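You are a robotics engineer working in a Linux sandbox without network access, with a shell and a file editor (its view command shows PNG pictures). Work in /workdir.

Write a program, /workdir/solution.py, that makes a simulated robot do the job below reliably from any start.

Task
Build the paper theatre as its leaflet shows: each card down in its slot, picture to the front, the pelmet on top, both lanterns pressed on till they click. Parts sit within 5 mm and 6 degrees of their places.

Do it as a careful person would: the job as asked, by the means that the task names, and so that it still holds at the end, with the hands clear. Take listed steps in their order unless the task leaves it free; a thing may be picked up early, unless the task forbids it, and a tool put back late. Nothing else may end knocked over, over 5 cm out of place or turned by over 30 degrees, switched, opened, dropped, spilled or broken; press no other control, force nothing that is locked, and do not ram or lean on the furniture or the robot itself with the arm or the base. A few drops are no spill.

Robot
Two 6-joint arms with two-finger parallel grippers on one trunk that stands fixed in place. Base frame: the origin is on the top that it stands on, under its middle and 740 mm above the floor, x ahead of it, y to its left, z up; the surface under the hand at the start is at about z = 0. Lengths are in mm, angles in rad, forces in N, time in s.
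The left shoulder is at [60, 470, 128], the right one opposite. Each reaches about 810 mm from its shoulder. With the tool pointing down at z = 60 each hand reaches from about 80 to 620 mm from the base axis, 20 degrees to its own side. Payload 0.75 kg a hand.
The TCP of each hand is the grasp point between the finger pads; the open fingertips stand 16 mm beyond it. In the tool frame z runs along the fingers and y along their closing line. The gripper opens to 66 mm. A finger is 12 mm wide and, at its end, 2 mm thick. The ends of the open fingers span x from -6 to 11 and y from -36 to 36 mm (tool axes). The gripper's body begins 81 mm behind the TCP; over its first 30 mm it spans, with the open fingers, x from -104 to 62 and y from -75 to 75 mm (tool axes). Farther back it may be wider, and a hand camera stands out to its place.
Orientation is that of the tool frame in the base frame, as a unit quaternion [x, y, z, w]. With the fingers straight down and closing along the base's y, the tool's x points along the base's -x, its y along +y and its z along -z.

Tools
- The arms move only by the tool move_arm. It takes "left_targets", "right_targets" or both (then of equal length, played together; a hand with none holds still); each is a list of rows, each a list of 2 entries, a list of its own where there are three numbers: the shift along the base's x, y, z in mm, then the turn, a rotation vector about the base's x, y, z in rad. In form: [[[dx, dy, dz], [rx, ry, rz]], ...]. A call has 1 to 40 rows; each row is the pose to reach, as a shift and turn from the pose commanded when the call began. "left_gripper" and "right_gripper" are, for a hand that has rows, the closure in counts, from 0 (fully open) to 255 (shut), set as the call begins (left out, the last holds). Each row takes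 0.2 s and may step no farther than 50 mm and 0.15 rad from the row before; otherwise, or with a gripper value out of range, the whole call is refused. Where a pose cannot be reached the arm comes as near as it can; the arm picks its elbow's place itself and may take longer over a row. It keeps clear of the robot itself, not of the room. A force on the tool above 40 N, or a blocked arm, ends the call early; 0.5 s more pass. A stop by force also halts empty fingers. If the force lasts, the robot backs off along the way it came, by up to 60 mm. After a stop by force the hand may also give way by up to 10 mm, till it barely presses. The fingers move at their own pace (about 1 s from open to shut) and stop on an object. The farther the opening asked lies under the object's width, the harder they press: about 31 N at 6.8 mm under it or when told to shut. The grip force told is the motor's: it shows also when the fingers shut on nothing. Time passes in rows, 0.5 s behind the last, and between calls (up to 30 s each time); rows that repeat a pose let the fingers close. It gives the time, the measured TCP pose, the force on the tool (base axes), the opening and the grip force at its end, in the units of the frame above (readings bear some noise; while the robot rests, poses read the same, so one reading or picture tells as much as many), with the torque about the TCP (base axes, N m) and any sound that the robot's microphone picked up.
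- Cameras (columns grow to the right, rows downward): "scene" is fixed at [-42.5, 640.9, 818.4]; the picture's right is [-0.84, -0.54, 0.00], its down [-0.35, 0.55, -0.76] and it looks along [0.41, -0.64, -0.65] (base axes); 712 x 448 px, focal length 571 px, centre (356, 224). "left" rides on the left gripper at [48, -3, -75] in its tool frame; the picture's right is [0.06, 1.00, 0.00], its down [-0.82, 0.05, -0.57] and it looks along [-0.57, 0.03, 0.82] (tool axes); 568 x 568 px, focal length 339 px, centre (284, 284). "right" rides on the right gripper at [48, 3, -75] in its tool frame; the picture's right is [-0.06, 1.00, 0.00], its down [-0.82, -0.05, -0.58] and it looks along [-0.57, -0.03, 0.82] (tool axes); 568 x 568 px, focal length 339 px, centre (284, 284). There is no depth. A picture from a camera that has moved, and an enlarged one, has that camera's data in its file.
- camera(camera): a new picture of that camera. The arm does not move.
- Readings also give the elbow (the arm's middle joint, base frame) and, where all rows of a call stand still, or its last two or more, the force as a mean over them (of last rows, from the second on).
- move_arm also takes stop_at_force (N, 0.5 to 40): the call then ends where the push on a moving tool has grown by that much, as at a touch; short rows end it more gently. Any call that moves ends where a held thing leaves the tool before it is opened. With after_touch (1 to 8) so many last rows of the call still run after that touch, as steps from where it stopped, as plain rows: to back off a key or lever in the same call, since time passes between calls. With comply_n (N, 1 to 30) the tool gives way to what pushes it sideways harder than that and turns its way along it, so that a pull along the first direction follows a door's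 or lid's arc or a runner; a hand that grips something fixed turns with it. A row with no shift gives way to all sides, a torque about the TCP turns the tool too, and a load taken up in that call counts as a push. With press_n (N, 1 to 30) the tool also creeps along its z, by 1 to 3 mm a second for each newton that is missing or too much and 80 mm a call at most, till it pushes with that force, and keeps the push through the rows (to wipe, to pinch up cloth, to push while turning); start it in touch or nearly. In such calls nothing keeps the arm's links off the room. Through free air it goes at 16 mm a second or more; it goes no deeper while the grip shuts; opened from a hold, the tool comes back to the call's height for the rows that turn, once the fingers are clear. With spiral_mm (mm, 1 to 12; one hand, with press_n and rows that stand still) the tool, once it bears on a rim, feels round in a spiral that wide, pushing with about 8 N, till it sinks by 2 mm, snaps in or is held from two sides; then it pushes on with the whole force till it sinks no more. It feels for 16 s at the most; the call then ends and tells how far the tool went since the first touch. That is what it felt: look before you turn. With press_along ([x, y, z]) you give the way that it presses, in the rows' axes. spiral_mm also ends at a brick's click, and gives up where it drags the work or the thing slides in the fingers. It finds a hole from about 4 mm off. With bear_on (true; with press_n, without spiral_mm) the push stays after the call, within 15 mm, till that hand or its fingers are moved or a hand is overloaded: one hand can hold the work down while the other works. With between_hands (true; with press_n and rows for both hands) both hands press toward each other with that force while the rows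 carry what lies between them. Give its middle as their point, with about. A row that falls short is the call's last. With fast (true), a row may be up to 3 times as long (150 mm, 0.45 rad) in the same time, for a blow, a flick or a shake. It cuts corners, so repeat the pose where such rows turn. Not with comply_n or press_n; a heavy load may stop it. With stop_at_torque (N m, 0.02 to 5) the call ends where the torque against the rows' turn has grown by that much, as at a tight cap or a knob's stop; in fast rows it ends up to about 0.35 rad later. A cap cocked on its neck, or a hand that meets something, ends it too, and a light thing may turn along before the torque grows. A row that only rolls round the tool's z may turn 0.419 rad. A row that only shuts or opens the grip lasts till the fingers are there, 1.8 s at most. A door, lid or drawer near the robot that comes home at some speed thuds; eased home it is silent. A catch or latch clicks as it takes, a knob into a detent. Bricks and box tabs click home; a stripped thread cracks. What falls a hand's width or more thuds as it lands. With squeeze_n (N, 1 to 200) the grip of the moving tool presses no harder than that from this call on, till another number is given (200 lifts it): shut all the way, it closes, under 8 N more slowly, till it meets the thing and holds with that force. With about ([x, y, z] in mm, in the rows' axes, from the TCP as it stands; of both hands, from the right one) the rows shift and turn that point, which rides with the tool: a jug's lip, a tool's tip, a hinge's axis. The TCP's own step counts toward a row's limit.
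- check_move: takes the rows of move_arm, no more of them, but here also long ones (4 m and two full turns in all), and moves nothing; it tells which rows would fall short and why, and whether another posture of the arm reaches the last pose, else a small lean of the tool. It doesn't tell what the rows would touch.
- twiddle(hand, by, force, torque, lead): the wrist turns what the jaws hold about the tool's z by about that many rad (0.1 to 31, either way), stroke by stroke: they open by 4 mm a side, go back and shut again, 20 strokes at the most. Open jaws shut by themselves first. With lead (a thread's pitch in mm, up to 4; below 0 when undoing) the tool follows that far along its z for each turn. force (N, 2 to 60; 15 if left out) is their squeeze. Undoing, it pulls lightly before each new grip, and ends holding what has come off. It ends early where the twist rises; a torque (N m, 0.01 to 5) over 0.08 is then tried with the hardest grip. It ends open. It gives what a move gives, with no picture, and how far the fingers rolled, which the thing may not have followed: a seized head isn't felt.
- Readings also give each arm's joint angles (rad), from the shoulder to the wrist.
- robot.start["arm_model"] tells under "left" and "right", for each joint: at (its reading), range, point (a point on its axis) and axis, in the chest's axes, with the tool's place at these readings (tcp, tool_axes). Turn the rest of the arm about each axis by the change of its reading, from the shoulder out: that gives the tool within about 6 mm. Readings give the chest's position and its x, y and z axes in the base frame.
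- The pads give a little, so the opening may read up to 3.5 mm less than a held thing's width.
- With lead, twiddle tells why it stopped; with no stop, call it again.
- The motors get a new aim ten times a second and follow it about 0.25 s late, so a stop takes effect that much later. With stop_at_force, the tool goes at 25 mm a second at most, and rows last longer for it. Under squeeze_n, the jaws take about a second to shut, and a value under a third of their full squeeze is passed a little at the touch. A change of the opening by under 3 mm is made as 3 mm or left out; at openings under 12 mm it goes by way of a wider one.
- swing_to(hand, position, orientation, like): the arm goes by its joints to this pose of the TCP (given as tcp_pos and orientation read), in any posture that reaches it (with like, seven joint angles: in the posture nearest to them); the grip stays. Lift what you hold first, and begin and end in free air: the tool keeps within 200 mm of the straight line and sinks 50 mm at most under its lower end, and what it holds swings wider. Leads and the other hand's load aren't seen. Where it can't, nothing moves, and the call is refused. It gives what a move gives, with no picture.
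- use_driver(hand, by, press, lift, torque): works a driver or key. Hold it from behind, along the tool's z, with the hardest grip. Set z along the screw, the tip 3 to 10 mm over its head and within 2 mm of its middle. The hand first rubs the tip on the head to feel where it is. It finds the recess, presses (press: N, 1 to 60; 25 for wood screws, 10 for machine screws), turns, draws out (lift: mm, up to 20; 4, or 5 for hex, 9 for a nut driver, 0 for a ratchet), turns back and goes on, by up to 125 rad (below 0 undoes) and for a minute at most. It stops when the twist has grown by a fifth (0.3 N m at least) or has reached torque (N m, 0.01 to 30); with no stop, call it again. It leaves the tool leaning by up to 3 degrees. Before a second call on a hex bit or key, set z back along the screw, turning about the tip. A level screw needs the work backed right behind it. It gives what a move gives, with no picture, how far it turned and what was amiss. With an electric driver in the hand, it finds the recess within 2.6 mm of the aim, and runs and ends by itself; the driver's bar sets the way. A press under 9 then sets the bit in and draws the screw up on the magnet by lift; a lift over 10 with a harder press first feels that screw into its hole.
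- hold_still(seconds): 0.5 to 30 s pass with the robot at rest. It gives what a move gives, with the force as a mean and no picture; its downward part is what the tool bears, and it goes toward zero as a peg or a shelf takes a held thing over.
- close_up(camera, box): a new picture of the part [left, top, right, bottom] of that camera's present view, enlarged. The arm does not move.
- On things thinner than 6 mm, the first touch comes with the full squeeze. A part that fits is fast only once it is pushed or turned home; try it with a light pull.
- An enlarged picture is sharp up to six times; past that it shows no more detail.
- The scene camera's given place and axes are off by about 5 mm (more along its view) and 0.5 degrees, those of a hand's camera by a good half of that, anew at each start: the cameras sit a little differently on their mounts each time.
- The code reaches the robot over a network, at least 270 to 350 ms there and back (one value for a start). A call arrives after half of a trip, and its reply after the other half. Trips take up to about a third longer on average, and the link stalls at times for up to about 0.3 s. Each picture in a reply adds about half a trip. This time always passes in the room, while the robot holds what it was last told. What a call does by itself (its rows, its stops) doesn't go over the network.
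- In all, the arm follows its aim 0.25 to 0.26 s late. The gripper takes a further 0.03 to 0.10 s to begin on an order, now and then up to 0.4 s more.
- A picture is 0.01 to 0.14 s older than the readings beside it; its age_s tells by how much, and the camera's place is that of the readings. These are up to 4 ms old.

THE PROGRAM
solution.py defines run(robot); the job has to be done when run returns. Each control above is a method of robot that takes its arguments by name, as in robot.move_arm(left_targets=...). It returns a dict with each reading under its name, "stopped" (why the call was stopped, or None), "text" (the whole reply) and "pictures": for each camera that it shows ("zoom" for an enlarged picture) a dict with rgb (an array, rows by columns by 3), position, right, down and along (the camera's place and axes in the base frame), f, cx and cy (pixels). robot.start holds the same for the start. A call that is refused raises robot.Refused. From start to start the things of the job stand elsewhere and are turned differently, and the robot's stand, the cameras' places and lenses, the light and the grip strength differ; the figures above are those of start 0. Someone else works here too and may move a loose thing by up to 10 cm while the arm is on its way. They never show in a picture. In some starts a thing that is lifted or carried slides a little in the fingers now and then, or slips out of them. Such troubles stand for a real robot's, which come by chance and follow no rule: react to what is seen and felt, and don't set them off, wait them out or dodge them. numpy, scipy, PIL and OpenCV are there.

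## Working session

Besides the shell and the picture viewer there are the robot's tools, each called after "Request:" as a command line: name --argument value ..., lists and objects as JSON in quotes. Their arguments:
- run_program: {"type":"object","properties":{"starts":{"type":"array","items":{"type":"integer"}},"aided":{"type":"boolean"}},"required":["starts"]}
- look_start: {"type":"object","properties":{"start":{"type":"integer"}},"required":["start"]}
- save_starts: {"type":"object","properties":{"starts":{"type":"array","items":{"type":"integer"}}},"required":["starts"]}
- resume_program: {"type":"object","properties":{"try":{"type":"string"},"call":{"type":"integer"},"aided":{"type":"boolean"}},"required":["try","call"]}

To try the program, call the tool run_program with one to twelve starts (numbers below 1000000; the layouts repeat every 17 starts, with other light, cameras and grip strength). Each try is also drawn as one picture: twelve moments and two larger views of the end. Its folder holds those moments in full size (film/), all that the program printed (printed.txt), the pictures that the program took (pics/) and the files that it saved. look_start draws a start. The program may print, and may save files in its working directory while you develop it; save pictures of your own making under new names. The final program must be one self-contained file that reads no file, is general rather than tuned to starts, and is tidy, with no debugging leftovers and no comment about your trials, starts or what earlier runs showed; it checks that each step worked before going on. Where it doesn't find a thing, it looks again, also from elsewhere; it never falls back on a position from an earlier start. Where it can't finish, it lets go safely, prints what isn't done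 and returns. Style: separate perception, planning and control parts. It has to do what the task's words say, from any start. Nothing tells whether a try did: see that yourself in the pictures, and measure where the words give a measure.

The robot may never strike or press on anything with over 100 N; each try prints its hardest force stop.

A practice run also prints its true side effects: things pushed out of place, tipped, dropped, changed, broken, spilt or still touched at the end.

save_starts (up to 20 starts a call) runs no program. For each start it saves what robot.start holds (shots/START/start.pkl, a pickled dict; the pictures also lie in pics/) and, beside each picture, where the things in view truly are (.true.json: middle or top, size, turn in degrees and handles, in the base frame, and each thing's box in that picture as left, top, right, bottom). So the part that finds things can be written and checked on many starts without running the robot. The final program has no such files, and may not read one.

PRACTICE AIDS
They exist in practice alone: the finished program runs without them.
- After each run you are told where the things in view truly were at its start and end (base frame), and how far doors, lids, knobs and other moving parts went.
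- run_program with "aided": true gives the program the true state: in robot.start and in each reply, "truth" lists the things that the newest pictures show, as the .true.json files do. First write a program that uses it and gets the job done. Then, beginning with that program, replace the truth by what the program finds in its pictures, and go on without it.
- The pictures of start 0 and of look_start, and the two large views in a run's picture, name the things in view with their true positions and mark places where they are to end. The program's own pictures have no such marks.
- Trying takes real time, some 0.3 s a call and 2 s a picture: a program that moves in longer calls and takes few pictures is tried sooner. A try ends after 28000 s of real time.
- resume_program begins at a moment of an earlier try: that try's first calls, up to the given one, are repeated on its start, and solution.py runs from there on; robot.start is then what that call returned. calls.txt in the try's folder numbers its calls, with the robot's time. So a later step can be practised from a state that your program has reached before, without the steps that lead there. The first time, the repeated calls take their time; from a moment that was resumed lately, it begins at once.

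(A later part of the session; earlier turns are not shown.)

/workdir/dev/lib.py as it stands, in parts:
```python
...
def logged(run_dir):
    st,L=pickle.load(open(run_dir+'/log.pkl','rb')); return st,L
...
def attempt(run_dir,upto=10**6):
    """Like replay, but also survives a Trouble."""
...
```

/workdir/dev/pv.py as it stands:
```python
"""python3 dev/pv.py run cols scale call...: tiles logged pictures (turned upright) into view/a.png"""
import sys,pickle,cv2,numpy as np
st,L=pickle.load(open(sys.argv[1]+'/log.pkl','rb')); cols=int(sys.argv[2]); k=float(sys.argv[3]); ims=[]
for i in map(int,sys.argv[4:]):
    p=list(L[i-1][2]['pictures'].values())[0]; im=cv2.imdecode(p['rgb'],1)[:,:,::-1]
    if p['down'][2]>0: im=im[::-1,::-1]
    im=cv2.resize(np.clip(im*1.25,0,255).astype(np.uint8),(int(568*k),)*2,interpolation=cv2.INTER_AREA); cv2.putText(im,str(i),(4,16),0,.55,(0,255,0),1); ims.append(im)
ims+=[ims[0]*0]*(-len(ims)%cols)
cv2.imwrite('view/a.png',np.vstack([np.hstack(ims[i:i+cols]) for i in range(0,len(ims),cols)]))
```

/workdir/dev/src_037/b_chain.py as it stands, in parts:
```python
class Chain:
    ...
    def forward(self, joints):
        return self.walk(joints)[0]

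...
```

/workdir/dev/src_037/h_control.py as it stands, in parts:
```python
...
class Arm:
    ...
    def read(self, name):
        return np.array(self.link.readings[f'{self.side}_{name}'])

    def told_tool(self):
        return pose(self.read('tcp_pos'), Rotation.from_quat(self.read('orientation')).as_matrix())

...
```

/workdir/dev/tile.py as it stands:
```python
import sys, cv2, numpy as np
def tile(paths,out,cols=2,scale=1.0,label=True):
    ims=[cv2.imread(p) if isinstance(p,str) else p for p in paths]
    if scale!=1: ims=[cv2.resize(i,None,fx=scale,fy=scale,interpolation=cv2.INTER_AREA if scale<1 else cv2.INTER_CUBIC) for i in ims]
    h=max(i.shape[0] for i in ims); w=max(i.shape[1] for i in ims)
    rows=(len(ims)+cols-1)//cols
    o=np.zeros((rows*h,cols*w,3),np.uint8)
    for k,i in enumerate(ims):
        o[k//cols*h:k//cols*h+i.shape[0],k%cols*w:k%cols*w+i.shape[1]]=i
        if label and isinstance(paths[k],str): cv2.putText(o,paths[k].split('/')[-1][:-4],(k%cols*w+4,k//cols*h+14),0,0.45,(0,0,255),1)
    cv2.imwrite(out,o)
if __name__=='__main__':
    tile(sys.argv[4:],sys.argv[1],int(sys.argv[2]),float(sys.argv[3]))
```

Request:
run_program --starts '[67,68,69,70,71,72,73,74,75,76,77,78]'

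```text
start 67: the program ran to its end; ended at 1099 s after 612 calls; force stops 0; side effects: none; picture: runs/037_start67/film.png
truly, at the start (base frame, mm): flower bed card middle [234.0, 178.0, 21.0], turned -90.0 degrees; goose card middle [284.0, 108.0, 37.0], turned -90.0 degrees; owl card middle [284.0, 248.0, 40.0], turned -90.0 degrees; cake card middle [284.0, 178.0, 45.0], turned -90.0 degrees; hills card middle [339.0, 178.0, 37.0], turned -90.0 degrees; night sky card middle [406.0, 178.0, 69.0], turned -90.0 degrees; blossom tree card middle [337.0, -228.0, 57.0], turned -90.0 degrees; blossom tree card middle [341.0, -368.0, 57.0], turned -90.0 degrees; fir tree card middle [337.0, -298.0, 60.0], turned -90.0 degrees; fir tree card middle [402.0, -373.0, 60.0], turned -90.0 degrees; curtain card middle [402.0, -301.0, 71.0], turned -90.0 degrees; curtain card middle [406.0, -215.0, 71.0], turned -90.0 degrees; red pelmet middle [284.0, -298.0, 25.0], turned -90.0 degrees; yellow lantern middle [248.0, -276.0, 27.0], turned -72.0 degrees; yellow lantern middle [230.0, -377.0, 27.0], turned -93.0 degrees; theatre stage middle [299.0, -60.0, 15.0], turned -90.0 degrees
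truly, at the end (base frame, mm): flower bed card middle [263.0, -57.0, 27.0], turned -91.0 degrees; goose card middle [287.0, -33.0, 43.0], turned -91.0 degrees; owl card middle [286.0, -83.0, 46.0], turned -91.0 degrees; cake card middle [311.0, -58.0, 51.0], turned -91.0 degrees; hills card middle [335.0, -58.0, 43.0], turned -91.0 degrees; night sky card middle [361.0, -59.0, 75.0], turned -91.0 degrees; blossom tree card middle [288.0, 12.0, 63.0], turned -91.0 degrees; blossom tree card middle [285.0, -128.0, 63.0], turned -91.0 degrees; fir tree card middle [311.0, -9.0, 66.0], turned -91.0 degrees; fir tree card middle [310.0, -109.0, 66.0], turned -91.0 degrees; curtain card middle [240.0, 18.0, 77.0], turned -90.0 degrees; curtain card middle [239.0, -133.0, 77.0], turned -91.0 degrees; red pelmet middle [241.0, -58.0, 153.0], turned -90.0 degrees; yellow lantern middle [239.0, -23.0, 33.0], turned 14.0 degrees; yellow lantern middle [238.0, -91.0, 33.0], turned -32.0 degrees; thumb nut middle [224.0, 475.0, 12.0], turned -90.0 degrees
The theatre is built.

start 68: the program ran to its end; ended at 1179 s after 656 calls; force stops 0; side effects: none; picture: runs/037_start68/film.png
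truly, at the start (base frame, mm): flower bed card middle [234.0, 128.0, 21.0], turned -90.0 degrees; goose card middle [284.0, 58.0, 37.0], turned -90.0 degrees; owl card middle [284.0, 198.0, 40.0], turned -90.0 degrees; cake card middle [284.0, 128.0, 45.0], turned -90.0 degrees; hills card middle [339.0, 128.0, 37.0], turned -90.0 degrees; night sky card middle [406.0, 128.0, 69.0], turned -90.0 degrees; blossom tree card middle [337.0, -278.0, 57.0], turned -90.0 degrees; blossom tree card middle [341.0, -418.0, 57.0], turned -90.0 degrees; fir tree card middle [337.0, -348.0, 60.0], turned -90.0 degrees; fir tree card middle [402.0, -423.0, 60.0], turned -90.0 degrees; curtain card middle [402.0, -351.0, 71.0], turned -90.0 degrees; curtain card middle [406.0, -265.0, 71.0], turned -90.0 degrees; red pelmet middle [284.0, -348.0, 25.0], turned -90.0 degrees; theatre stage middle [299.0, -110.0, 15.0], turned -90.0 degrees; theatre leaflet middle [610.0, -218.0, 133.0], turned -91.0 degrees; paper rosette middle [224.0, 315.0, 11.0], turned -90.0 degrees
truly, at the end (base frame, mm): flower bed card middle [263.0, -105.0, 27.0], turned -90.0 degrees; goose card middle [286.0, -80.0, 43.0], turned -90.0 degrees; owl card middle [287.0, -130.0, 46.0], turned -89.0 degrees; cake card middle [310.0, -105.0, 51.0], turned -90.0 degrees; hills card middle [335.0, -105.0, 43.0], turned -90.0 degrees; night sky card middle [356.0, -104.0, 75.0], turned -90.0 degrees; blossom tree card middle [286.0, -35.0, 63.0], turned -89.0 degrees; blossom tree card middle [287.0, -176.0, 63.0], turned -89.0 degrees; fir tree card middle [310.0, -56.0, 66.0], turned -90.0 degrees; fir tree card middle [309.0, -155.0, 66.0], turned -90.0 degrees; curtain card middle [236.0, -30.0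, 77.0], turned -89.0 degrees; curtain card middle [239.0, -180.0, 77.0], turned -89.0 degrees; red pelmet middle [237.0, -106.0, 153.0], turned -89.0 degrees; yellow lantern middle [239.0, -139.0, 33.0], turned 119.0 degrees; spacer strip middle [362.0, 500.0, 15.0], turned -90.0 degrees; album back cover middle [252.0, 550.0, 27.0], turned -90.0 degrees
The theatre is built.

start 69: the program ran to its end; ended at 1090 s after 590 calls; force stops 0; side effects: none; picture: runs/037_start69/film.png
truly, at the start (base frame, mm): flower bed card middle [234.0, 128.0, 21.0], turned -90.0 degrees; goose card middle [284.0, 58.0, 37.0], turned -90.0 degrees; owl card middle [284.0, 198.0, 40.0], turned -90.0 degrees; cake card middle [284.0, 128.0, 45.0], turned -90.0 degrees; hills card middle [339.0, 128.0, 37.0], turned -90.0 degrees; night sky card middle [406.0, 128.0, 69.0], turned -90.0 degrees; blossom tree card middle [337.0, -278.0, 57.0], turned -90.0 degrees; blossom tree card middle [341.0, -418.0, 57.0], turned -90.0 degrees; fir tree card middle [337.0, -348.0, 60.0], turned -90.0 degrees; fir tree card middle [402.0, -423.0, 60.0], turned -90.0 degrees; curtain card middle [402.0, -351.0, 71.0], turned -90.0 degrees; curtain card middle [406.0, -265.0, 71.0], turned -90.0 degrees; red pelmet middle [284.0, -348.0, 25.0], turned -90.0 degrees; yellow lantern middle [233.0, -327.0, 27.0], turned -102.0 degrees; yellow lantern middle [250.0, -391.0, 27.0], turned -97.0 degrees; spacer strip middle [362.0, 450.0, 15.0], turned -90.0 degrees
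truly, at the end (base frame, mm): flower bed card middle [262.0, -109.0, 27.0], turned -89.0 degrees; goose card middle [286.0, -83.0, 43.0], turned -89.0 degrees; owl card middle [286.0, -133.0, 46.0], turned -89.0 degrees; cake card middle [310.0, -108.0, 51.0], turned -89.0 degrees; hills card middle [334.0, -107.0, 43.0], turned -89.0 degrees; night sky card middle [355.0, -107.0, 75.0], turned -89.0 degrees; blossom tree card middle [283.0, -38.0, 63.0], turned -89.0 degrees; blossom tree card middle [287.0, -178.0, 63.0], turned -89.0 degrees; fir tree card middle [308.0, -58.0, 66.0], turned -89.0 degrees; fir tree card middle [310.0, -159.0, 66.0], turned -89.0 degrees; curtain card middle [237.0, -34.0, 77.0], turned -89.0 degrees; curtain card middle [240.0, -184.0, 77.0], turned -89.0 degrees; red pelmet middle [239.0, -109.0, 153.0], turned -88.0 degrees; yellow lantern middle [238.0, -75.0, 33.0], turned -43.0 degrees; yellow lantern middle [238.0, -143.0, 33.0], turned -36.0 degrees; spacer strip middle [362.0, 450.0, 15.0], turned -90.0 degrees
The theatre is built.

start 70: the program ran to its end; ended at 1219 s after 659 calls; force stops 0; side effects: none; picture: runs/037_start70/film.png
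truly, at the start (base frame, mm): flower bed card middle [234.0, 178.0, 21.0], turned -90.0 degrees; goose card middle [284.0, 108.0, 37.0], turned -90.0 degrees; owl card middle [284.0, 248.0, 40.0], turned -90.0 degrees; cake card middle [284.0, 178.0, 45.0], turned -90.0 degrees; hills card middle [339.0, 178.0, 37.0], turned -90.0 degrees; night sky card middle [406.0, 178.0, 69.0], turned -90.0 degrees; blossom tree card middle [337.0, -228.0, 57.0], turned -90.0 degrees; blossom tree card middle [341.0, -368.0, 57.0], turned -90.0 degrees; fir tree card middle [337.0, -298.0, 60.0], turned -90.0 degrees; fir tree card middle [402.0, -373.0, 60.0], turned -90.0 degrees; curtain card middle [402.0, -301.0, 71.0], turned -90.0 degrees; curtain card middle [406.0, -215.0, 71.0], turned -90.0 degrees; red pelmet middle [284.0, -298.0, 25.0], turned -90.0 degrees; yellow lantern middle [223.0, -254.0, 24.0], turned -69.0 degrees; yellow lantern middle [234.0, -376.0, 27.0], turned -82.0 degrees; theatre stage middle [299.0, -60.0, 15.0], turned -90.0 degrees
truly, at the end (base frame, mm): flower bed card middle [262.0, -58.0, 27.0], turned -90.0 degrees; goose card middle [286.0, -33.0, 43.0], turned -90.0 degrees; owl card middle [286.0, -83.0, 46.0], turned -89.0 degrees; cake card middle [310.0, -58.0, 51.0], turned -90.0 degrees; hills card middle [334.0, -58.0, 43.0], turned -90.0 degrees; night sky card middle [358.0, -58.0, 75.0], turned -90.0 degrees; blossom tree card middle [286.0, 12.0, 63.0], turned -89.0 degrees; blossom tree card middle [286.0, -128.0, 63.0], turned -90.0 degrees; fir tree card middle [310.0, -8.0, 66.0], turned -89.0 degrees; fir tree card middle [310.0, -108.0, 66.0], turned -89.0 degrees; curtain card middle [237.0, 17.0, 77.0],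 turned -89.0 degrees; curtain card middle [239.0, -134.0, 77.0], turned -89.0 degrees; red pelmet middle [237.0, -59.0, 153.0], turned -89.0 degrees; yellow lantern middle [238.0, -92.0, 33.0], turned 64.0 degrees; yellow lantern middle [238.0, -24.0, 33.0], turned -26.0 degrees; album front cover middle [312.0, 400.0, 18.0], turned -90.0 degrees
The theatre is built.

start 71: the program ran to its end; ended at 1119 s after 626 calls; force stops 0; side effects: none; picture: runs/037_start71/film.png
truly, at the start (base frame, mm): flower bed card middle [184.0, 128.0, 21.0], turned -90.0 degrees; goose card middle [234.0, 58.0, 37.0], turned -90.0 degrees; owl card middle [234.0, 198.0, 40.0], turned -90.0 degrees; cake card middle [234.0, 128.0, 45.0], turned -90.0 degrees; hills card middle [289.0, 128.0, 37.0], turned -90.0 degrees; night sky card middle [356.0, 128.0, 69.0], turned -90.0 degrees; blossom tree card middle [288.0, -278.0, 57.0], turned -90.0 degrees; blossom tree card middle [291.0, -418.0, 57.0], turned -90.0 degrees; fir tree card middle [288.0, -348.0, 60.0], turned -90.0 degrees; fir tree card middle [353.0, -423.0, 60.0], turned -90.0 degrees; curtain card middle [352.0, -350.0, 71.0], turned -90.0 degrees; curtain card middle [356.0, -265.0, 71.0], turned -90.0 degrees; red pelmet middle [234.0, -348.0, 25.0], turned -90.0 degrees; yellow lantern middle [190.0, -290.0, 27.0], turned -98.0 degrees; yellow lantern middle [193.0, -354.0, 27.0], turned -86.0 degrees; album leaflet middle [562.0, 550.0, 133.0], turned -90.0 degrees
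truly, at the end (base frame, mm): flower bed card middle [214.0, -117.0, 27.0], turned -91.0 degrees; goose card middle [238.0, -93.0, 43.0], turned -91.0 degrees; owl card middle [238.0, -143.0, 46.0], turned -91.0 degrees; cake card middle [263.0, -118.0, 51.0], turned -91.0 degrees; hills card middle [286.0, -118.0, 43.0], turned -91.0 degrees; night sky card middle [307.0, -119.0, 75.0], turned -91.0 degrees; blossom tree card middle [239.0, -48.0, 63.0], turned -90.0 degrees; blossom tree card middle [237.0, -188.0, 63.0], turned -91.0 degrees; fir tree card middle [263.0, -69.0, 66.0], turned -91.0 degrees; fir tree card middle [259.0, -169.0, 66.0], turned -91.0 degrees; curtain card middle [191.0, -42.0, 77.0], turned -90.0 degrees; curtain card middle [191.0, -193.0, 77.0], turned -90.0 degrees; red pelmet middle [192.0, -118.0, 153.0], turned -89.0 degrees; yellow lantern middle [190.0, -152.0, 33.0], turned -64.0 degrees; yellow lantern middle [190.0, -84.0, 33.0], turned -28.0 degrees; green album page middle [350.0, 345.0, 16.0], turned -90.0 degrees
The theatre is built.

start 72: the program ran to its end; ended at 1246 s after 671 calls; force stops 0; side effects: none; picture: runs/037_start72/film.png
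truly, at the start (base frame, mm): flower bed card middle [184.0, 78.0, 21.0], turned -90.0 degrees; goose card middle [234.0, 8.0, 37.0], turned -90.0 degrees; owl card middle [234.0, 148.0, 40.0], turned -90.0 degrees; cake card middle [234.0, 78.0, 45.0], turned -90.0 degrees; hills card middle [289.0, 78.0, 37.0], turned -90.0 degrees; night sky card middle [356.0, 78.0, 69.0], turned -90.0 degrees; blossom tree card middle [288.0, -328.0, 57.0], turned -90.0 degrees; blossom tree card middle [291.0, -468.0, 57.0], turned -90.0 degrees; fir tree card middle [288.0, -398.0, 60.0], turned -90.0 degrees; fir tree card middle [353.0, -473.0, 60.0], turned -90.0 degrees; curtain card middle [352.0, -400.0, 71.0], turned -90.0 degrees; curtain card middle [356.0, -315.0, 71.0], turned -90.0 degrees; red pelmet middle [234.0, -398.0, 25.0], turned -90.0 degrees; yellow lantern middle [187.0, -350.0, 27.0], turned -111.0 degrees; yellow lantern middle [188.0, -436.0, 24.0], turned 177.0 degrees; theatre leaflet middle [494.0, -79.0, 133.0], turned -92.0 degrees
truly, at the end (base frame, mm): flower bed card middle [214.0, -161.0, 27.0], turned -90.0 degrees; goose card middle [236.0, -136.0, 43.0], turned -90.0 degrees; owl card middle [237.0, -187.0, 46.0], turned -90.0 degrees; cake card middle [262.0, -161.0, 51.0], turned -90.0 degrees; hills card middle [285.0, -162.0, 43.0], turned -90.0 degrees; night sky card middle [307.0, -162.0, 75.0], turned -90.0 degrees; blossom tree card middle [238.0, -91.0, 63.0], turned -90.0 degrees; blossom tree card middle [237.0, -231.0, 63.0], turned -90.0 degrees; fir tree card middle [261.0, -112.0, 66.0], turned -90.0 degrees; fir tree card middle [261.0, -211.0, 66.0], turned -90.0 degrees; curtain card middle [190.0, -85.0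, 77.0], turned -89.0 degrees; curtain card middle [190.0, -237.0, 77.0], turned -90.0 degrees; red pelmet middle [191.0, -161.0, 153.0], turned -89.0 degrees; yellow lantern middle [190.0, -127.0, 33.0], turned -47.0 degrees; yellow lantern middle [189.0, -195.0, 33.0], turned 153.0 degrees; album front cover middle [262.0, 300.0, 18.0], turned -90.0 degrees
The theatre is built.

start 73: the program ran to its end; ended at 229 s after 100 calls; force stops 0; side effects: none; picture: runs/037_start73/film.png
truly, at the start (base frame, mm): flower bed card middle [184.0, 178.0, 21.0], turned -90.0 degrees; goose card middle [234.0, 108.0, 37.0], turned -90.0 degrees; owl card middle [234.0, 248.0, 40.0], turned -90.0 degrees; cake card middle [234.0, 178.0, 45.0], turned -90.0 degrees; hills card middle [289.0, 178.0, 37.0], turned -90.0 degrees; night sky card middle [356.0, 178.0, 69.0], turned -90.0 degrees; blossom tree card middle [287.0, -228.0, 57.0], turned -90.0 degrees; blossom tree card middle [291.0, -368.0, 57.0], turned -90.0 degrees; fir tree card middle [287.0, -298.0, 60.0], turned -90.0 degrees; fir tree card middle [352.0, -373.0, 60.0], turned -90.0 degrees; curtain card middle [352.0, -301.0, 71.0], turned -90.0 degrees; curtain card middle [356.0, -215.0, 71.0], turned -90.0 degrees; red pelmet middle [234.0, -298.0, 25.0], turned -90.0 degrees; yellow lantern middle [190.0, -292.0, 27.0], turned -97.0 degrees; yellow lantern middle [194.0, -351.0, 27.0], turned -102.0 degrees; theatre stage middle [249.0, -60.0, 15.0], turned -90.0 degrees
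truly, at the end (base frame, mm): flower bed card middle [184.0, 178.0, 21.0], turned -90.0 degrees; goose card middle [234.0, 108.0, 37.0], turned -90.0 degrees; owl card middle [234.0, 248.0, 40.0], turned -90.0 degrees; cake card middle [234.0, 178.0, 45.0], turned -90.0 degrees; hills card middle [289.0, 178.0, 37.0], turned -90.0 degrees; night sky card middle [356.0, 178.0, 69.0], turned -90.0 degrees; blossom tree card middle [287.0, -228.0, 57.0], turned -90.0 degrees; blossom tree card middle [291.0, -368.0, 57.0], turned -90.0 degrees; fir tree card middle [287.0, -298.0, 60.0], turned -90.0 degrees; fir tree card middle [352.0, -373.0, 60.0], turned -90.0 degrees; curtain card middle [352.0, -301.0, 71.0], turned -90.0 degrees; curtain card middle [356.0, -215.0, 71.0], turned -90.0 degrees; red pelmet middle [234.0, -298.0, 25.0], turned -90.0 degrees; yellow lantern middle [189.0, -25.0, 33.0], turned -64.0 degrees; yellow lantern middle [194.0, -351.0, 27.0], turned -102.0 degrees; spacer strip middle [312.0, 500.0, 15.0], turned -90.0 degrees
Stopped: the right arm is barred from where it was sent. Not done: lantern, lantern, flower bed, goose, owl, cake, row of hills, fir tree, fir tree, blossom tree, blossom tree, night sky, left curtain, right curtain, pelmet.

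start 74: the program ran to its end; ended at 1404 s after 806 calls; force stops 0; side effects: none; picture: runs/037_start74/film.png
truly, at the start (base frame, mm): flower bed card middle [234.0, 78.0, 21.0], turned -90.0 degrees; goose card middle [284.0, 8.0, 37.0], turned -90.0 degrees; owl card middle [284.0, 148.0, 40.0], turned -90.0 degrees; cake card middle [284.0, 78.0, 45.0], turned -90.0 degrees; hills card middle [339.0, 78.0, 37.0], turned -90.0 degrees; night sky card middle [406.0, 78.0, 69.0], turned -90.0 degrees; blossom tree card middle [338.0, -328.0, 57.0], turned -90.0 degrees; blossom tree card middle [341.0, -468.0, 57.0], turned -90.0 degrees; fir tree card middle [338.0, -398.0, 60.0], turned -90.0 degrees; fir tree card middle [403.0, -473.0, 60.0], turned -90.0 degrees; curtain card middle [402.0, -400.0, 71.0], turned -90.0 degrees; curtain card middle [406.0, -315.0, 71.0], turned -90.0 degrees; red pelmet middle [284.0, -398.0, 25.0], turned -90.0 degrees; yellow lantern middle [236.0, -361.0, 27.0], turned -95.0 degrees; yellow lantern middle [241.0, -460.0, 27.0], turned -109.0 degrees; spacer strip middle [362.0, 450.0, 15.0], turned -90.0 degrees
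truly, at the end (base frame, mm): flower bed card middle [265.0, -174.0, 27.0], turned -94.0 degrees; goose card middle [291.0, -150.0, 43.0], turned -94.0 degrees; owl card middle [288.0, -200.0, 46.0], turned -94.0 degrees; cake card middle [313.0, -177.0, 51.0], turned -94.0 degrees; hills card middle [337.0, -179.0, 43.0], turned -94.0 degrees; night sky card middle [388.0, 88.0, 18.0], turned -90.0 degrees; blossom tree card middle [294.0, -105.0, 63.0], turned -94.0 degrees; blossom tree card middle [285.0, -245.0, 63.0], turned -93.0 degrees; fir tree card middle [316.0, -127.0, 66.0], turned -94.0 degrees; fir tree card middle [310.0, -227.0, 66.0], turned -94.0 degrees; curtain card middle [402.0, -400.0, 71.0], turned -90.0 degrees; curtain card middle [406.0, -315.0, 71.0], turned -90.0 degrees; red pelmet middle [284.0, -398.0, 25.0], turned -90.0 degrees; yellow lantern middle [244.0, -138.0, 33.0], turned -34.0 degrees; yellow lantern middle [239.0, -206.0, 33.0], turned -26.0 degrees; thumb nut middle [224.0, 325.0, 12.0], turned -90.0 degrees
Stopped: the night sky is no longer in its slot. Not done: night sky, left curtain, right curtain, pelmet.

start 75: the program ran to its end; ended at 1071 s after 592 calls; force stops 0; side effects: none; picture: runs/037_start75/film.png
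truly, at the start (base frame, mm): flower bed card middle [234.0, 178.0, 21.0], turned -90.0 degrees; goose card middle [284.0, 108.0, 37.0], turned -90.0 degrees; owl card middle [284.0, 248.0, 40.0], turned -90.0 degrees; cake card middle [284.0, 178.0, 45.0], turned -90.0 degrees; hills card middle [339.0, 178.0, 37.0], turned -90.0 degrees; night sky card middle [406.0, 178.0, 69.0], turned -90.0 degrees; blossom tree card middle [338.0, -228.0, 57.0], turned -90.0 degrees; blossom tree card middle [341.0, -368.0, 57.0], turned -90.0 degrees; fir tree card middle [338.0, -298.0, 60.0], turned -90.0 degrees; fir tree card middle [403.0, -373.0, 60.0], turned -90.0 degrees; curtain card middle [402.0, -300.0, 71.0], turned -90.0 degrees; curtain card middle [406.0, -215.0, 71.0], turned -90.0 degrees; red pelmet middle [284.0, -298.0, 25.0], turned -90.0 degrees; yellow lantern middle [247.0, -284.0, 27.0], turned -101.0 degrees; yellow lantern middle [232.0, -362.0, 27.0], turned -85.0 degrees; theatre stage middle [299.0, -60.0, 15.0], turned -90.0 degrees
truly, at the end (base frame, mm): flower bed card middle [262.0, -59.0, 27.0], turned -90.0 degrees; goose card middle [286.0, -34.0, 43.0], turned -90.0 degrees; owl card middle [286.0, -84.0, 46.0], turned -90.0 degrees; cake card middle [310.0, -59.0, 51.0], turned -90.0 degrees; hills card middle [334.0, -60.0, 43.0], turned -90.0 degrees; night sky card middle [361.0, -60.0, 75.0], turned -90.0 degrees; blossom tree card middle [286.0, 10.0, 63.0], turned -90.0 degrees; blossom tree card middle [286.0, -130.0, 63.0], turned -90.0 degrees; fir tree card middle [310.0, -10.0, 66.0], turned -90.0 degrees; fir tree card middle [310.0, -110.0, 66.0], turned -90.0 degrees; curtain card middle [239.0, 15.0, 77.0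], turned -89.0 degrees; curtain card middle [240.0, -134.0, 77.0], turned -90.0 degrees; red pelmet middle [241.0, -61.0, 153.0], turned -89.0 degrees; yellow lantern middle [238.0, -26.0, 33.0], turned -9.0 degrees; yellow lantern middle [238.0, -94.0, 33.0], turned -26.0 degrees; spacer strip middle [362.0, 500.0, 15.0], turned -90.0 degrees
The theatre is built.

start 76: the program ran to its end; ended at 1241 s after 676 calls; force stops 1, the hardest at 40 N; side effects: none; picture: runs/037_start76/film.png
truly, at the start (base frame, mm): flower bed card middle [234.0, 178.0, 21.0], turned -90.0 degrees; goose card middle [284.0, 108.0, 37.0], turned -90.0 degrees; owl card middle [284.0, 248.0, 40.0], turned -90.0 degrees; cake card middle [284.0, 178.0, 45.0], turned -90.0 degrees; hills card middle [339.0, 178.0, 37.0], turned -90.0 degrees; night sky card middle [406.0, 178.0, 69.0], turned -90.0 degrees; blossom tree card middle [338.0, -228.0, 57.0], turned -90.0 degrees; blossom tree card middle [341.0, -368.0, 57.0], turned -90.0 degrees; fir tree card middle [338.0, -298.0, 60.0], turned -90.0 degrees; fir tree card middle [403.0, -373.0, 60.0], turned -90.0 degrees; curtain card middle [402.0, -300.0, 71.0], turned -90.0 degrees; curtain card middle [406.0, -215.0, 71.0], turned -90.0 degrees; red pelmet middle [284.0, -298.0, 25.0], turned -90.0 degrees; yellow lantern middle [229.0, -244.0, 27.0], turned -100.0 degrees; yellow lantern middle [229.0, -320.0, 27.0], turned -92.0 degrees; theatre stage middle [299.0, -60.0, 15.0], turned -90.0 degrees
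truly, at the end (base frame, mm): flower bed card middle [262.0, -59.0, 27.0], turned -90.0 degrees; goose card middle [286.0, -33.0, 43.0], turned -89.0 degrees; owl card middle [287.0, -84.0, 46.0], turned -90.0 degrees; cake card middle [310.0, -59.0, 51.0], turned -90.0 degrees; hills card middle [334.0, -59.0, 43.0], turned -90.0 degrees; night sky card middle [357.0, -59.0, 75.0], turned -90.0 degrees; blossom tree card middle [286.0, 11.0, 63.0], turned -90.0 degrees; blossom tree card middle [287.0, -129.0, 63.0], turned -90.0 degrees; fir tree card middle [310.0, -9.0, 66.0], turned -90.0 degrees; fir tree card middle [311.0, -109.0, 66.0], turned -90.0 degrees; curtain card middle [237.0, 17.0, 77.0], turned -89.0 degrees; curtain card middle [240.0, -134.0, 77.0], turned -89.0 degrees; red pelmet middle [239.0, -58.0, 153.0], turned -88.0 degrees; yellow lantern middle [239.0, -93.0, 33.0], turned -73.0 degrees; yellow lantern middle [238.0, -25.0, 33.0], turned -43.0 degrees; thumb nut middle [224.0, 475.0, 12.0], turned -90.0 degrees
The theatre is built.

start 77: the program ran to its end; ended at 1213 s after 674 calls; force stops 0; side effects: none; picture: runs/037_start77/film.png
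truly, at the start (base frame, mm): flower bed card middle [184.0, 128.0, 21.0], turned -90.0 degrees; goose card middle [234.0, 58.0, 37.0], turned -90.0 degrees; owl card middle [234.0, 198.0, 40.0], turned -90.0 degrees; cake card middle [234.0, 128.0, 45.0], turned -90.0 degrees; hills card middle [289.0, 128.0, 37.0], turned -90.0 degrees; night sky card middle [356.0, 128.0, 69.0], turned -90.0 degrees; blossom tree card middle [287.0, -278.0, 57.0], turned -90.0 degrees; blossom tree card middle [291.0, -418.0, 57.0], turned -90.0 degrees; fir tree card middle [287.0, -348.0, 60.0], turned -90.0 degrees; fir tree card middle [352.0, -423.0, 60.0], turned -90.0 degrees; curtain card middle [352.0, -351.0, 71.0], turned -90.0 degrees; curtain card middle [356.0, -265.0, 71.0], turned -90.0 degrees; red pelmet middle [234.0, -348.0, 25.0], turned -90.0 degrees; yellow lantern middle [195.0, -324.0, 27.0], turned -85.0 degrees; yellow lantern middle [181.0, -382.0, 24.0], turned -97.0 degrees; album leaflet middle [563.0, 550.0, 133.0], turned -90.0 degrees
truly, at the end (base frame, mm): flower bed card middle [213.0, -110.0, 27.0], turned -90.0 degrees; goose card middle [236.0, -86.0, 43.0], turned -90.0 degrees; owl card middle [237.0, -135.0, 46.0], turned -90.0 degrees; cake card middle [261.0, -111.0, 51.0], turned -90.0 degrees; hills card middle [285.0, -110.0, 43.0], turned -90.0 degrees; night sky card middle [309.0, -110.0, 75.0], turned -90.0 degrees; blossom tree card middle [238.0, -41.0, 63.0], turned -90.0 degrees; blossom tree card middle [237.0, -180.0, 63.0], turned -90.0 degrees; fir tree card middle [261.0, -60.0, 66.0], turned -90.0 degrees; fir tree card middle [261.0, -160.0, 66.0], turned -89.0 degrees; curtain card middle [189.0, -35.0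, 77.0], turned -89.0 degrees; curtain card middle [190.0, -185.0, 77.0], turned -89.0 degrees; red pelmet middle [191.0, -111.0, 153.0], turned -89.0 degrees; yellow lantern middle [189.0, -76.0, 33.0], turned -25.0 degrees; yellow lantern middle [189.0, -144.0, 33.0], turned 118.0 degrees; spacer strip middle [312.0, 450.0, 15.0], turned -90.0 degrees
The theatre is built.

start 78: the program ran to its end; ended at 1189 s after 652 calls; force stops 0; side effects: none; picture: runs/037_start78/film.png
truly, at the start (base frame, mm): flower bed card middle [184.0, 178.0, 21.0], turned -90.0 degrees; goose card middle [234.0, 108.0, 37.0], turned -90.0 degrees; owl card middle [234.0, 248.0, 40.0], turned -90.0 degrees; cake card middle [234.0, 178.0, 45.0], turned -90.0 degrees; hills card middle [289.0, 178.0, 37.0], turned -90.0 degrees; night sky card middle [356.0, 178.0, 69.0], turned -90.0 degrees; blossom tree card middle [288.0, -228.0, 57.0], turned -90.0 degrees; blossom tree card middle [291.0, -368.0, 57.0], turned -90.0 degrees; fir tree card middle [288.0, -298.0, 60.0], turned -90.0 degrees; fir tree card middle [353.0, -373.0, 60.0], turned -90.0 degrees; curtain card middle [352.0, -300.0, 71.0], turned -90.0 degrees; curtain card middle [356.0, -215.0, 71.0], turned -90.0 degrees; red pelmet middle [234.0, -298.0, 25.0], turned -90.0 degrees; yellow lantern middle [184.0, -326.0, 24.0], turned 149.0 degrees; theatre stage middle [249.0, -60.0, 15.0], turned -90.0 degrees; theatre leaflet middle [529.0, 5.0, 133.0], turned -82.0 degrees
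truly, at the end (base frame, mm): flower bed card middle [214.0, -63.0, 27.0], turned -91.0 degrees; goose card middle [238.0, -38.0, 43.0], turned -91.0 degrees; owl card middle [237.0, -88.0, 46.0], turned -91.0 degrees; cake card middle [262.0, -64.0, 51.0], turned -91.0 degrees; hills card middle [286.0, -64.0, 43.0], turned -91.0 degrees; night sky card middle [307.0, -65.0, 75.0], turned -91.0 degrees; blossom tree card middle [239.0, 6.0, 63.0], turned -90.0 degrees; blossom tree card middle [237.0, -133.0, 63.0], turned -90.0 degrees; fir tree card middle [263.0, -14.0, 66.0], turned -91.0 degrees; fir tree card middle [261.0, -114.0, 66.0], turned -90.0 degrees; curtain card middle [191.0, 12.0, 77.0], turned -90.0 degrees; curtain card middle [190.0, -138.0, 77.0], turned -90.0 degrees; red pelmet middle [192.0, -64.0, 153.0], turned -90.0 degrees; yellow lantern middle [190.0, -29.0, 33.0], turned -65.0 degrees; yellow lantern middle [189.0, -97.0, 33.0], turned 115.0 degrees; album front cover middle [262.0, 400.0, 18.0], turned -90.0 degrees
The theatre is built.
```

```bash
cd /workdir && tail -32 runs/037_start73/notes.txt | cut -c1-170; echo ======; grep -n "plan night" runs/037_start74/notes.txt; sed -n '/plan night/,$p' runs/037_start74/notes.txt | cut -c1-150 | head -120; python3 dev/tab.py 037
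```

```text
[76]   home [ 0.76  0.58 -7.71]
[81]     lower [-1.04  0.42 12.54] 0.00 [1.  2.8 6.8]
[82]     lower [-0.99  0.41  8.26] 0.00 [1.5 3.5 5.6]
[83]     lower [-0.83  1.1   3.97] 0.00 [0.8 4.  6.7]
[84]     lower [0.01 0.95 0.74] 0.00 [2.4 6.9 6.5]
[85]     press [0.43 0.8  6.53] 7.60 [ 2.4  7.1 10.5]
[86]     press [0.6  0.74 5.91] 8.10 [ 3.4 12.1 12.2]
[87]     press [0.56 0.95 5.38] 8.60 [ 4.1 15.2 14.4]
[88]     press [0.59 1.31 5.07] 8.60 [ 3.8 14.  16.5]
[89]     press [0.58 1.25 5.04] 8.60 [ 4.6 15.1 15.3]
[90]     press [0.53 1.13 4.99] 8.60 [ 3.5 15.1 17.8]
[91]     press [0.53 1.13 4.98] 8.60 [ 3.8 14.5 17.7]
[92]     press [0.5  0.64 5.22] 8.60 [ 4.5 15.3 18.4]
[93]     press [0.39 0.44 5.22] 8.60 [ 4.6 15.1 21.2]
[94]     press [0.42 0.37 5.12] 8.60 [ 2.1  9.3 19.6]
[95] HEARD snap
[95]     press [0.91 0.79 4.02] 8.60 [ 3.7 12.6 21.6]
[96] FAULT the right arm is barred from where it was sent 
[98] GIVE UP   ~~~~~~~~~~~~~~~~~~^^
  File "solution.py", line 1884, in carry_out
    return self.finish()
           ~~~~~~~~~~~^^
  File "solution.py", line 2158, in finish
    self.arm.grip(LANTERN.opening, 3)
    ~~~~~~~~~~~~~^^^^^^^^^^^^^^^^^^^^
  File "solution.py", line 1397, in grip
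    self.send([self.aim] * rows, **self.closure(opening), **options)
    ~~~~~~~~~^^^^^^^^^^^^^^^^^^^^^^^^^^^^^^^^^^^^^^^^^^^^^^^^^^^^^^^
  File "solution.py", line 1385, in send
    raise Trouble(f'the {self.side} arm is barred from where it was sent')
<run_path>.Trouble: the right arm is barred from where it was sent

======
333:[437] plan night sky right tilt 48.00 155.80
[437] plan night sky right tilt 48.00 155.80
[441]     lower [-0.69  1.15 31.39] 0.00 [12.1 13.9  2.3]
[442]     lower [-2.08  0.43 24.73] 0.00 [10.9 11.4  2.4]
[443]     lower [-1.97  0.29 21.19] 0.00 [10.3 11.2  2.9]
[444]     lower [-1.64  0.34 19.67] 0.00 [7.7 8.7 4.6]
[445]     lower [-0.82  0.25 18.34] 0.00 [4.6 4.6 5.3]
[446]     lower [-0.26  0.08 13.97] 0.00 [3.5 4.2 6.1]
[447]     lower [-0.13 -0.77  6.9 ] 0.00 [-0.2  0.3  4.3]
[448]     lower [1.21 0.61 1.59] 0.00 [2.1 2.8 5.4]
[449]     lower [ 0.46 -0.68 -2.93] 0.00 [2.5 2.7 4.8]
[450] gripped 1.90 [-1.24  0.66  2.86 -1.74  0.61 -0.56]
[453]   plane [-2.29  1.61  1.99] 0.48 255
[455]   stage [-0.1   0.43  0.27  0.03  0.25 -0.06] 0.99 201
[457]   stage [ 0.59 -1.53 -0.08 -0.01 -0.01  0.08] 0.79 24
[458]   held [ 0.    1.42  2.26  0.22 -0.   -0.01] 0.65
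[459]     trim [ 1.06 -0.22 -2.73 -0.07 -0.04 -0.29]
[460]     trim [-0.53  1.45 -1.02  0.1  -0.08 -0.21]
[461]     lower [ 1.76 -0.26  7.38] 0.00 [-6.9 -2.8  2.1]
[462]     lower [5.75 1.45 7.49] 4.34 [3.8 0.9 8.6]
[463]     lower [5.33 4.11 6.72] 7.81 [10.6  3.1 10.8]
[464]     stroke [-2.29  0.2   1.38]
[465]     stroke [-1.53 -1.95  1.51]
[466]     stroke [-1.75 -1.97  1.5 ]
[467]     stroke [0.95 0.13 1.59]
[468]     stroke [1.41 0.42 1.61]
[469]     stroke [-0.3   0.8   1.51]
[472]   plane [ 0.26 -0.09  0.12] 0.50 215
[473]   stage [-0.02  0.19  0.52 -0.01  0.22  0.05] 0.97 199
[475]   stage [ 1.17 -1.39  0.08  0.    0.    0.25] 0.93 27
[476]   held [-0.   -3.48  0.67 -1.94 -0.   -0.01] 0.77
[477]     trim [-0.16  1.02 -3.44  0.18  0.05  0.12]
[478]     lower [ 0.85 -0.56  7.53] 0.00 [ 2.3 -0.2  5.5]
[479]     lower [1.99 1.35 7.37] 4.08 [ 1.7 -0.1 11. ]
[480]     lower [3.07 3.14 7.15] 8.11 [ 6.9 -0.9 14.2]
[481]     stroke [-0.31  2.92  2.26]
[482]     stroke [-1.22  1.2   2.07]
[483]     stroke [-0.97  1.27  2.09]
[484]     stroke [-0.51  0.94  2.08]
[485]     stroke [-0.39  1.13  2.13]
[486]     stroke [-0.69 -0.75  2.13]
[489]   plane [-1.3  -0.38 -0.57] 0.47 232
[490]   stage [ 0.37 -1.61  0.67  0.03  0.24 -0.25] 0.97 198
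[492]   stage [ 0.45 -1.91 -0.06 -0.01 -0.01 -0.03] 0.91 23
[493]   held [ 0.03 -3.56 -7.31 -1.95 -0.01  0.01] 0.75
[494]     trim [ 2.43 -1.39 -2.66 -0.05  0.1  -0.01]
[495]     trim [ 1.28  1.76 -1.2  -0.07 -0.42  0.27]
[496]     trim [ 1.49  3.6  -0.3   0.04 -0.69  0.24]
[497]     trim [ 0.47  3.35 -0.18  0.11 -0.47  0.35]
[498]     trim [ 0.39  0.79  0.22  0.08 -0.28  0.16]
[499]     lower [1.97 1.11 7.26] 0.00 [-2.2 -2.4  6.5]
[500]     lower [3.45 3.02 7.36] 4.31 [ 1.6 -1.3 10.4]
[501]     lower [3.47 4.73 7.27] 8.44 [ 8.2  1.8 13.4]
[502]     stroke [-1.64  3.48  2.27]
[503]     stroke [-2.85  1.9   2.3 ]
[504]     stroke [-2.95  1.79  2.3 ]
[505]     stroke [-0.71  1.99  2.22]
[506]     stroke [-0.92  1.82  2.23]
[507]     stroke [-0.72 -0.21  2.51]
[510]   plane [-1.4   0.17  1.03] 0.44 150
[511]   stage [ 0.23 -2.16  0.24 -0.05  0.23 -0.26] 0.97 197
[514]   held [-0.02 -1.12  1.87 -1.75  0.   -0.01] 0.71
[515]     trim [ 0.75 -1.29 -1.78 -0.09 -0.09 -0.08]
[516]     trim [ 0.73 -0.46 -1.45 -0.32 -0.17 -0.3 ]
[517]     trim [ 1.29  0.5  -1.46 -0.35 -0.36 -0.49]
[518]     trim [ 1.15  1.24 -1.6  -0.47 -0.47 -0.45]
[519]     trim [ 0.91  2.85 -1.47 -0.33 -0.7  -0.37]
[520]     trim [-1.31  2.48 -1.27 -0.39 -0.26 -0.34]
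[521]     trim [-0.88  1.24 -1.23 -0.28 -0.15 -0.38]
[522]     trim [-1.01  0.29 -1.36 -0.38 -0.03 -0.41]
[523]     trim [-0.44 -1.85 -1.14 -0.31  0.05 -0.37]
[524]     lower [1.17 3.09 9.04] 4.15 [ 3.  -0.8  9.4]
[525]     lower [2.23 4.33 9.14] 8.49 [ 2.2  0.3 12.2]
[526]     stroke [0.35 3.88 4.2 ]
[527]     stroke [0.41 0.48 4.18]
[528]     stroke [0.22 0.38 4.19]
[529]     stroke [1.22 0.57 4.1 ]
[530]     stroke [1.5  0.49 3.98]
[531]     stroke [-0.11 -1.38  4.11]
[534]   plane [ 1.32 -0.32 -0.87] 0.55 223
[535]   stage [-0.19 -0.3   0.54 -0.03  0.31 -0.05] 0.98 196
[538]   held [-0.04 -4.3  -2.01 -2.07  0.01 -0.02] 0.76
[539]     trim [ 1.28  0.24 -1.35  0.05 -0.31 -0.35]
[540]     trim [ 1.2   1.62 -0.29  0.04 -0.54 -0.29]
[541]     trim [ 1.04  2.51 -0.54 -0.15 -0.73 -0.29]
[542]     trim [ 0.36  2.43 -0.29  0.   -0.51 -0.35]
[543]     trim [ 0.74  0.81  0.41  0.04 -0.32 -0.36]
[544]     trim [ 0.3   0.97  0.45  0.15 -0.21 -0.39]
[545]     lower [2.43 0.85 7.38] 0.00 [ 0.4 -1.5  7. ]
[546]     lower [3.09 1.85 7.27] 4.10 [ 1.9 -0.9 11.6]
[547]     lower [3.38 3.67 7.34] 8.38 [ 8.1  0.9 14.4]
[548]     stroke [0.15 2.96 2.08]
[549]     stroke [-2.17  1.32  1.92]
[550]     stroke [-2.27  1.32  1.92]
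[551]     stroke [-0.19  1.49  2.01]
[552]     stroke [-0.45  1.33  1.93]
[553]     stroke [ 0.88 -0.84  2.21]
[556]   plane [-0.2 -0.4  0.2] 0.43 167
[557]   stage [ 0.31 -1.98  0.37  0.02  0.29 -0.5 ] 0.97 197
[560]   held [-0.01 -3.54 -4.09 -2.22  0.   -0.01] 0.58
[561]     trim [ 2.    0.46 -3.6   0.08 -0.05 -0.38]
[562]     trim [ 1.58  1.14 -0.17  0.12 -0.43 -0.23]
[563]     trim [ 1.64  1.22 -0.11 -0.02 -0.58 -0.32]
[564]     trim [ 0.99  2.35 -0.27 -0.18 -0.73 -0.21]
[565]     trim [-0.24  1.88 -0.27 -0.24 -0.44 -0.24]
[566]     trim [-1.23  0.86  0.03 -0.24 -0.15 -0.09]
[567]     trim [-0.94 -0.14 -0.14 -0.16 -0.14 -0.26]
[568]     trim [-0.62 -1.32 -0.07 -0.24 -0.06 -0.23]
[569]     lower [3.25 3.87 8.15] 4.29 [ 4.8 -2.1  9.2]
[570]     lower [3.06 5.83 8.1 ] 8.45 [ 9.8  2.  11.8]
[571]     stroke [-2.3   2.41  3.06]
[572]     stroke [-2.66 -0.06  2.71]
[573]     stroke [-2.59  0.27  2.54]
[574]     stroke [-1.69  0.83  2.64]
[575]     stroke [-1.69  0.94  2.69]
[576]     stroke [-3.7   0.11  2.81]
[579]   plane [-0.94  0.91  0.66] 0.41 159
[580]   stage [-0.04 -1.16  0.52 -0.04  0.26 -0.21] 0.97 197
[583]   held [-0.03  0.46  0.22  0.06  0.01 -0.01] 0.68
[584]     trim [ 2.81 -2.66 -1.39 -0.21 -0.39 -0.3 ]
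[585]     trim [-0.87 -1.79 -2.72 -0.43 -0.33 -0.08]
start67 lantern/r0:60 lantern/r0:41 flower/l16:33 goose/l16:30 owl/l24:37S1 cake/l16:40 rowof/l16:33 firtre/r8:37 firtre/r0:43S1 blossom/r8:34 blossom/r0:33 nights/l24:36 leftcu/r16:31 rightc/r0:35 pelmet/r0:42
start68 lantern/r0:56 lantern/r25:28 lantern/r0:46 flower/l32:29 goose/r24:29 owl/l40:55A2S1 cake/l32:36 rowof/l24:31 firtre/r0:37 firtre/r0:36 blossom/r0:35 blossom/r0:33 nights/l40:35S3 leftcu/r8:31 rightc/r0:32 pelmet/r0:56W1
start69 lantern/r0:48 lantern/r0:41 flower/r32:27 goose/r16:30 owl/l40:31 cake/l32:32 rowof/l24:29 firtre/r0:38 firtre/r0:36 blossom/r0:38S1 blossom/r0:33 nights/l40:30S1 leftcu/r8:37 rightc/r0:38 pelmet/r0:56W1
start70 lantern/r0:51 lantern/r25:7['FAULT a lantern is not where it was'] lantern/r0:27 lantern/r45:26 lantern/r0:48 flower/l16:29 goose/l16:32 owl/l32:38S1 cake/l24:33 rowof/l16:32 firtre/r8:39 firtre/r0:35 blossom/r8:32 blossom/r0:32 nights/l24:34 leftcu/r16:36 rightc/r0:39 pelmet/r0:43
start71 lantern/r0:50 lantern/r0:48 flower/l24:28 goose/r16:36S1 owl/l32:39 cake/l32:35 rowof/l24:51A2 firtre/r0:36 firtre/r0:38 blossom/r0:35 blossom/r0:37 nights/l32:34 leftcu/r0:33 rightc/r0:34 pelmet/r0:44
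start72 lantern/r0:47 lantern/r0:27 lantern/r45:27 lantern/r0:44 flower/r16:28 goose/r8:30 owl/r40:29 cake/r16:35 rowof/l40:48A2 firtre/r0:38 firtre/r0:38 blossom/r0:32 blossom/r0:33 nights/r40:31 leftcu/r0:39 rightc/r0:40 pelmet/r0:57W1
start73 lantern/r0:55['FAULT the right arm is barred from where it was se', 'GIVE UP   ~~~~~~~~~~~~~~~~~~^^']
start74 lantern/r0:46 lantern/r0:46 flower/r16:29 goose/r8:29 owl/r40:33 cake/r16:33 rowof/r24:36S4 firtre/r0:38 firtre/r0:37 blossom/r0:32 blossom/r0:34 nights/r48:367A10S106['FAULT the night sky does not go in', 'GIVE UP line 2268, in build']
start75 lantern/r0:47 lantern/r0:41 flower/l16:31 goose/l16:32 owl/l24:37 cake/l24:35 rowof/l16:32 firtre/r8:40 firtre/r0:36S1 blossom/r16:32 blossom/r0:33 nights/l24:32 leftcu/r16:35 rightc/r0:31 pelmet/r0:51
start76 lantern/r0:83 lantern/r0:47 flower/l16:29 goose/l16:30 owl/l24:34 cake/l24:35 rowof/l16:35 firtre/r8:37 firtre/r0:34 blossom/r16:32 blossom/r0:34 nights/l24:39S2 leftcu/r16:37 rightc/r0:35 pelmet/r0:87W3
start77 lantern/r0:47 lantern/r30:28 lantern/r45:29 lantern/r0:41 flower/l24:48A2 goose/r16:31S1 owl/l32:35S1 cake/l24:35 rowof/l24:32 firtre/r0:37 firtre/r0:41 blossom/r0:32 blossom/r0:32 nights/l32:38 leftcu/r0:38 rightc/r0:37 pelmet/r0:41
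start78 lantern/r0:47 lantern/r45:28 lantern/r0:10['FAULT a lantern is not where it was'] lantern/r0:43 flower/l16:31 goose/l16:34S1 owl/l24:35 cake/l16:34 rowof/l8:37 firtre/r0:42S1 firtre/r0:38 blossom/r8:35 blossom/r0:32 nights/l24:35 leftcu/r16:34 rightc/r0:35 pelmet/r0:41
```

```bash
cd /workdir && cat > /tmp/a.py <<'E'
exec(open('dev/lib.py').read())
st,L=logged('runs/037_start73')
for i in (94,95,96,97,98):
    print(i,L[i-1][0],str(L[i-1][1])[:200]); r=L[i-1][2]; print({k:v for k,v in r.items() if k not in ('pictures','text') and not k.startswith('left') and 'chest' not in k})
b=attempt('runs/037_start73',95); arm=b.crew.arms['right']; print(arm.chain.forward(arm.aim)[:3,3], arm.told_tool()[:3,3], arm.aim-arm.joints)
E
python3 /tmp/a.py 2>&1 | cut -c1-900; grep -h "plan night" runs/0{33,34,35}_start{6,23,40,57}/notes.txt 2>/dev/null; grep -n "camera\|close_up" runs/037_start74/calls.txt | sed -n '/^45[0-9]/,/^52/p' | cut -d: -f2 | tr '\n' ';'; python3 dev/pv.py runs/037_start74 4 0.8 453 455 457 458 472 475 476 493
```

```text
94 move_arm {'right_targets': [[[0.01734080656459014, -0.03767164689884339, -1.3037816945039253], [-2.2448108310567532e-07, -2.3207974979846915e-07, -1.0736759374042466e-07]], [[0.01734080656459014, -0.0376716468
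{'stopped': None, 'clock': 212.8, 'right_tcp_pos': [181.5, -17.9, 58.3], 'right_orientation': [-0.704, 0.709, 0.033, 0.018], 'right_contact_force': [2.1, 9.3, 19.6], 'right_moment': [-0.56, -0.06, 0.05], 'right_gripper_width': 8.6, 'right_gripper_force': 6.7, 'right_joint angles': [1.292, 0.433, 0.0, 1.543, 0.045, 1.105, -0.29], 'right_elbow': [110.0, -297.0, 375.0], "right joints allow a turn about the tool's z of": [3.316, -2.618]}
95 move_arm {'right_targets': [[[-0.0018185894072928477, -0.00036265757273667987, -1.303911622485316], [-2.1239407210176954e-07, -2.2091200095640143e-07, -9.636755603149369e-08]], [[-0.0018185894072928477, -0.000
{'stopped': None, 'clock': 214.0, 'right_tcp_pos': [182.0, -17.5, 57.2], 'right_orientation': [-0.703, 0.71, 0.033, 0.019], 'right_contact_force': [3.7, 12.6, 21.6], 'right_moment': [-0.57, 0.0, 0.09], 'right_gripper_width': 8.6, 'right_gripper_force': 6.4, 'right_joint angles': [1.29, 0.433, 0.0, 1.545, 0.045, 1.1, -0.291], 'right_elbow': [110.0, -297.0, 375.0], "right joints allow a turn about the tool's z of": [3.316, -2.618], 'heard': 'snap'}
96 move_arm {'right_targets': [[[0.0, 0.0, 0.0], [0.0, 0.0, 0.0]], [[0.0, 0.0, 0.0], [0.0, 0.0, 0.0]], [[0.0, 0.0, 0.0], [0.0, 0.0, 0.0]]], 'right_gripper': 147}
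{'stopped': None, 'clock': 216.2, 'right_tcp_pos': [182.0, -18.3, 58.2], 'right_orientation': [-0.704, 0.71, 0.032, 0.017], 'right_contact_force': [-2.2, -9.7, -1.0], 'right_mean force': [-2.3, -8.89, -2.17], 'right_moment': [0.32, -0.03, -0.02], 'right_gripper_width': 28.4, 'right_gripper_force': 0.1, 'right_joint angles': [1.29, 0.433, 0.0, 1.543, 0.044, 1.107, -0.29], 'right_elbow': [110.0, -297.0, 375.0], 'right hand out of reach, approached as far as the arm can': "row 1 (row 1: the arm can't take that pose from this posture; short by 0.0 mm and 0.052 rad)", "right joints allow a turn about the tool's z of": [3.316, -2.618]}
97 move_arm {'right_targets': [[[0.0, 0.0, 0.0], [0.0, 0.0, 0.0]], [[0.0, 0.0, 0.0], [0.0, 0.0, 0.0]], [[0.0, 0.0, 0.0], [0.0, 0.0, 0.0]]], 'right_gripper': 147}
{'stopped': None, 'clock': 217.6, 'right_tcp_pos': [182.0, -18.1, 58.4], 'right_orientation': [-0.704, 0.71, 0.032, 0.017], 'right_contact_force': [-2.0, -8.6, -1.5], 'right_mean force': [-2.24, -8.39, -1.81], 'right_moment': [0.36, -0.02, -0.03], 'right_gripper_width': 28.4, 'right_gripper_force': 0.0, 'right_joint angles': [1.29, 0.433, 0.0, 1.541, 0.044, 1.107, -0.29], 'right_elbow': [110.0, -297.0, 375.0], "right joints allow a turn about the tool's z of": [3.316, -2.618]}
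98 move_arm {'right_targets': [[[3.8498395743341973, 9.713748116645405, 27.056034006572133], [0.05769697718157695, -0.023355293030987757, -0.002452453243020606]], [[3.5307936747796305, 9.096763893781343, 42.19333
{'stopped': None, 'clock': 220.0, 'right_tcp_pos': [182.2, -18.1, 183.2], 'right_orientation': [0.706, -0.706, -0.04, -0.034], 'right_contact_force': [-0.1, -3.3, -10.0], 'right_moment': [0.37, 0.0, -0.04], 'right_gripper_width': 28.4, 'right_gripper_force': 0.0, 'right_joint angles': [1.292, 0.312, 0.0, 1.304, 0.037, 1.428, -0.284], 'right_elbow': [101.2, -327.1, 395.1], "right joints allow a turn about the tool's z of": [3.316, -2.618]}
[181.04 -21.68  41.33] [182.  -17.5  57.2] [ 0.    0.03  0.01 -0.01 -0.    0.01]
[439] plan night sky right tilt 48.00 155.80
[478] plan night sky right tilt 48.00 155.80
453 852.1 s camera;455 858.6 s close_up;457 862.3 s camera;458 863.0 s close_up;472 884.4 s camera;473 885.1 s close_up;475 889.1 s camera;476 890.0 s close_up;489 909.3 s camera;490 910.0 s close_up;492 913.9 s camera;493 914.6 s close_up;510 940.1 s camera;511 940.8 s close_up;513 944.7 s camera;514 945.2 s close_up;534 973.0 s camera;535 973.7 s close_up;537 977.6 s camera;538 978.1 s close_up;556 1003.6 s camera;557 1004.2 s close_up;559 1008.2 s camera;560 1008.7 s close_up;579 1035.9 s camera;580 1036.5 s close_up;582 1040.5 s camera;583 1041.0 s close_up;600 1066.2 s camera;601 1066.8 s close_up;603 1070.7 s camera;604 1071.3 s close_up;621 1096.2 s camera;622 1096.8 s close_up;624 1100.5 s camera;625 1101.1 s close_up;638 1120.3 s camera;639 1120.9 s close_up;641 1124.8 s camera;642 1125.3 s close_up;799 1379.8 s close_up;801 1385.6 s close_up;804 1396.5 s close_up;
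```

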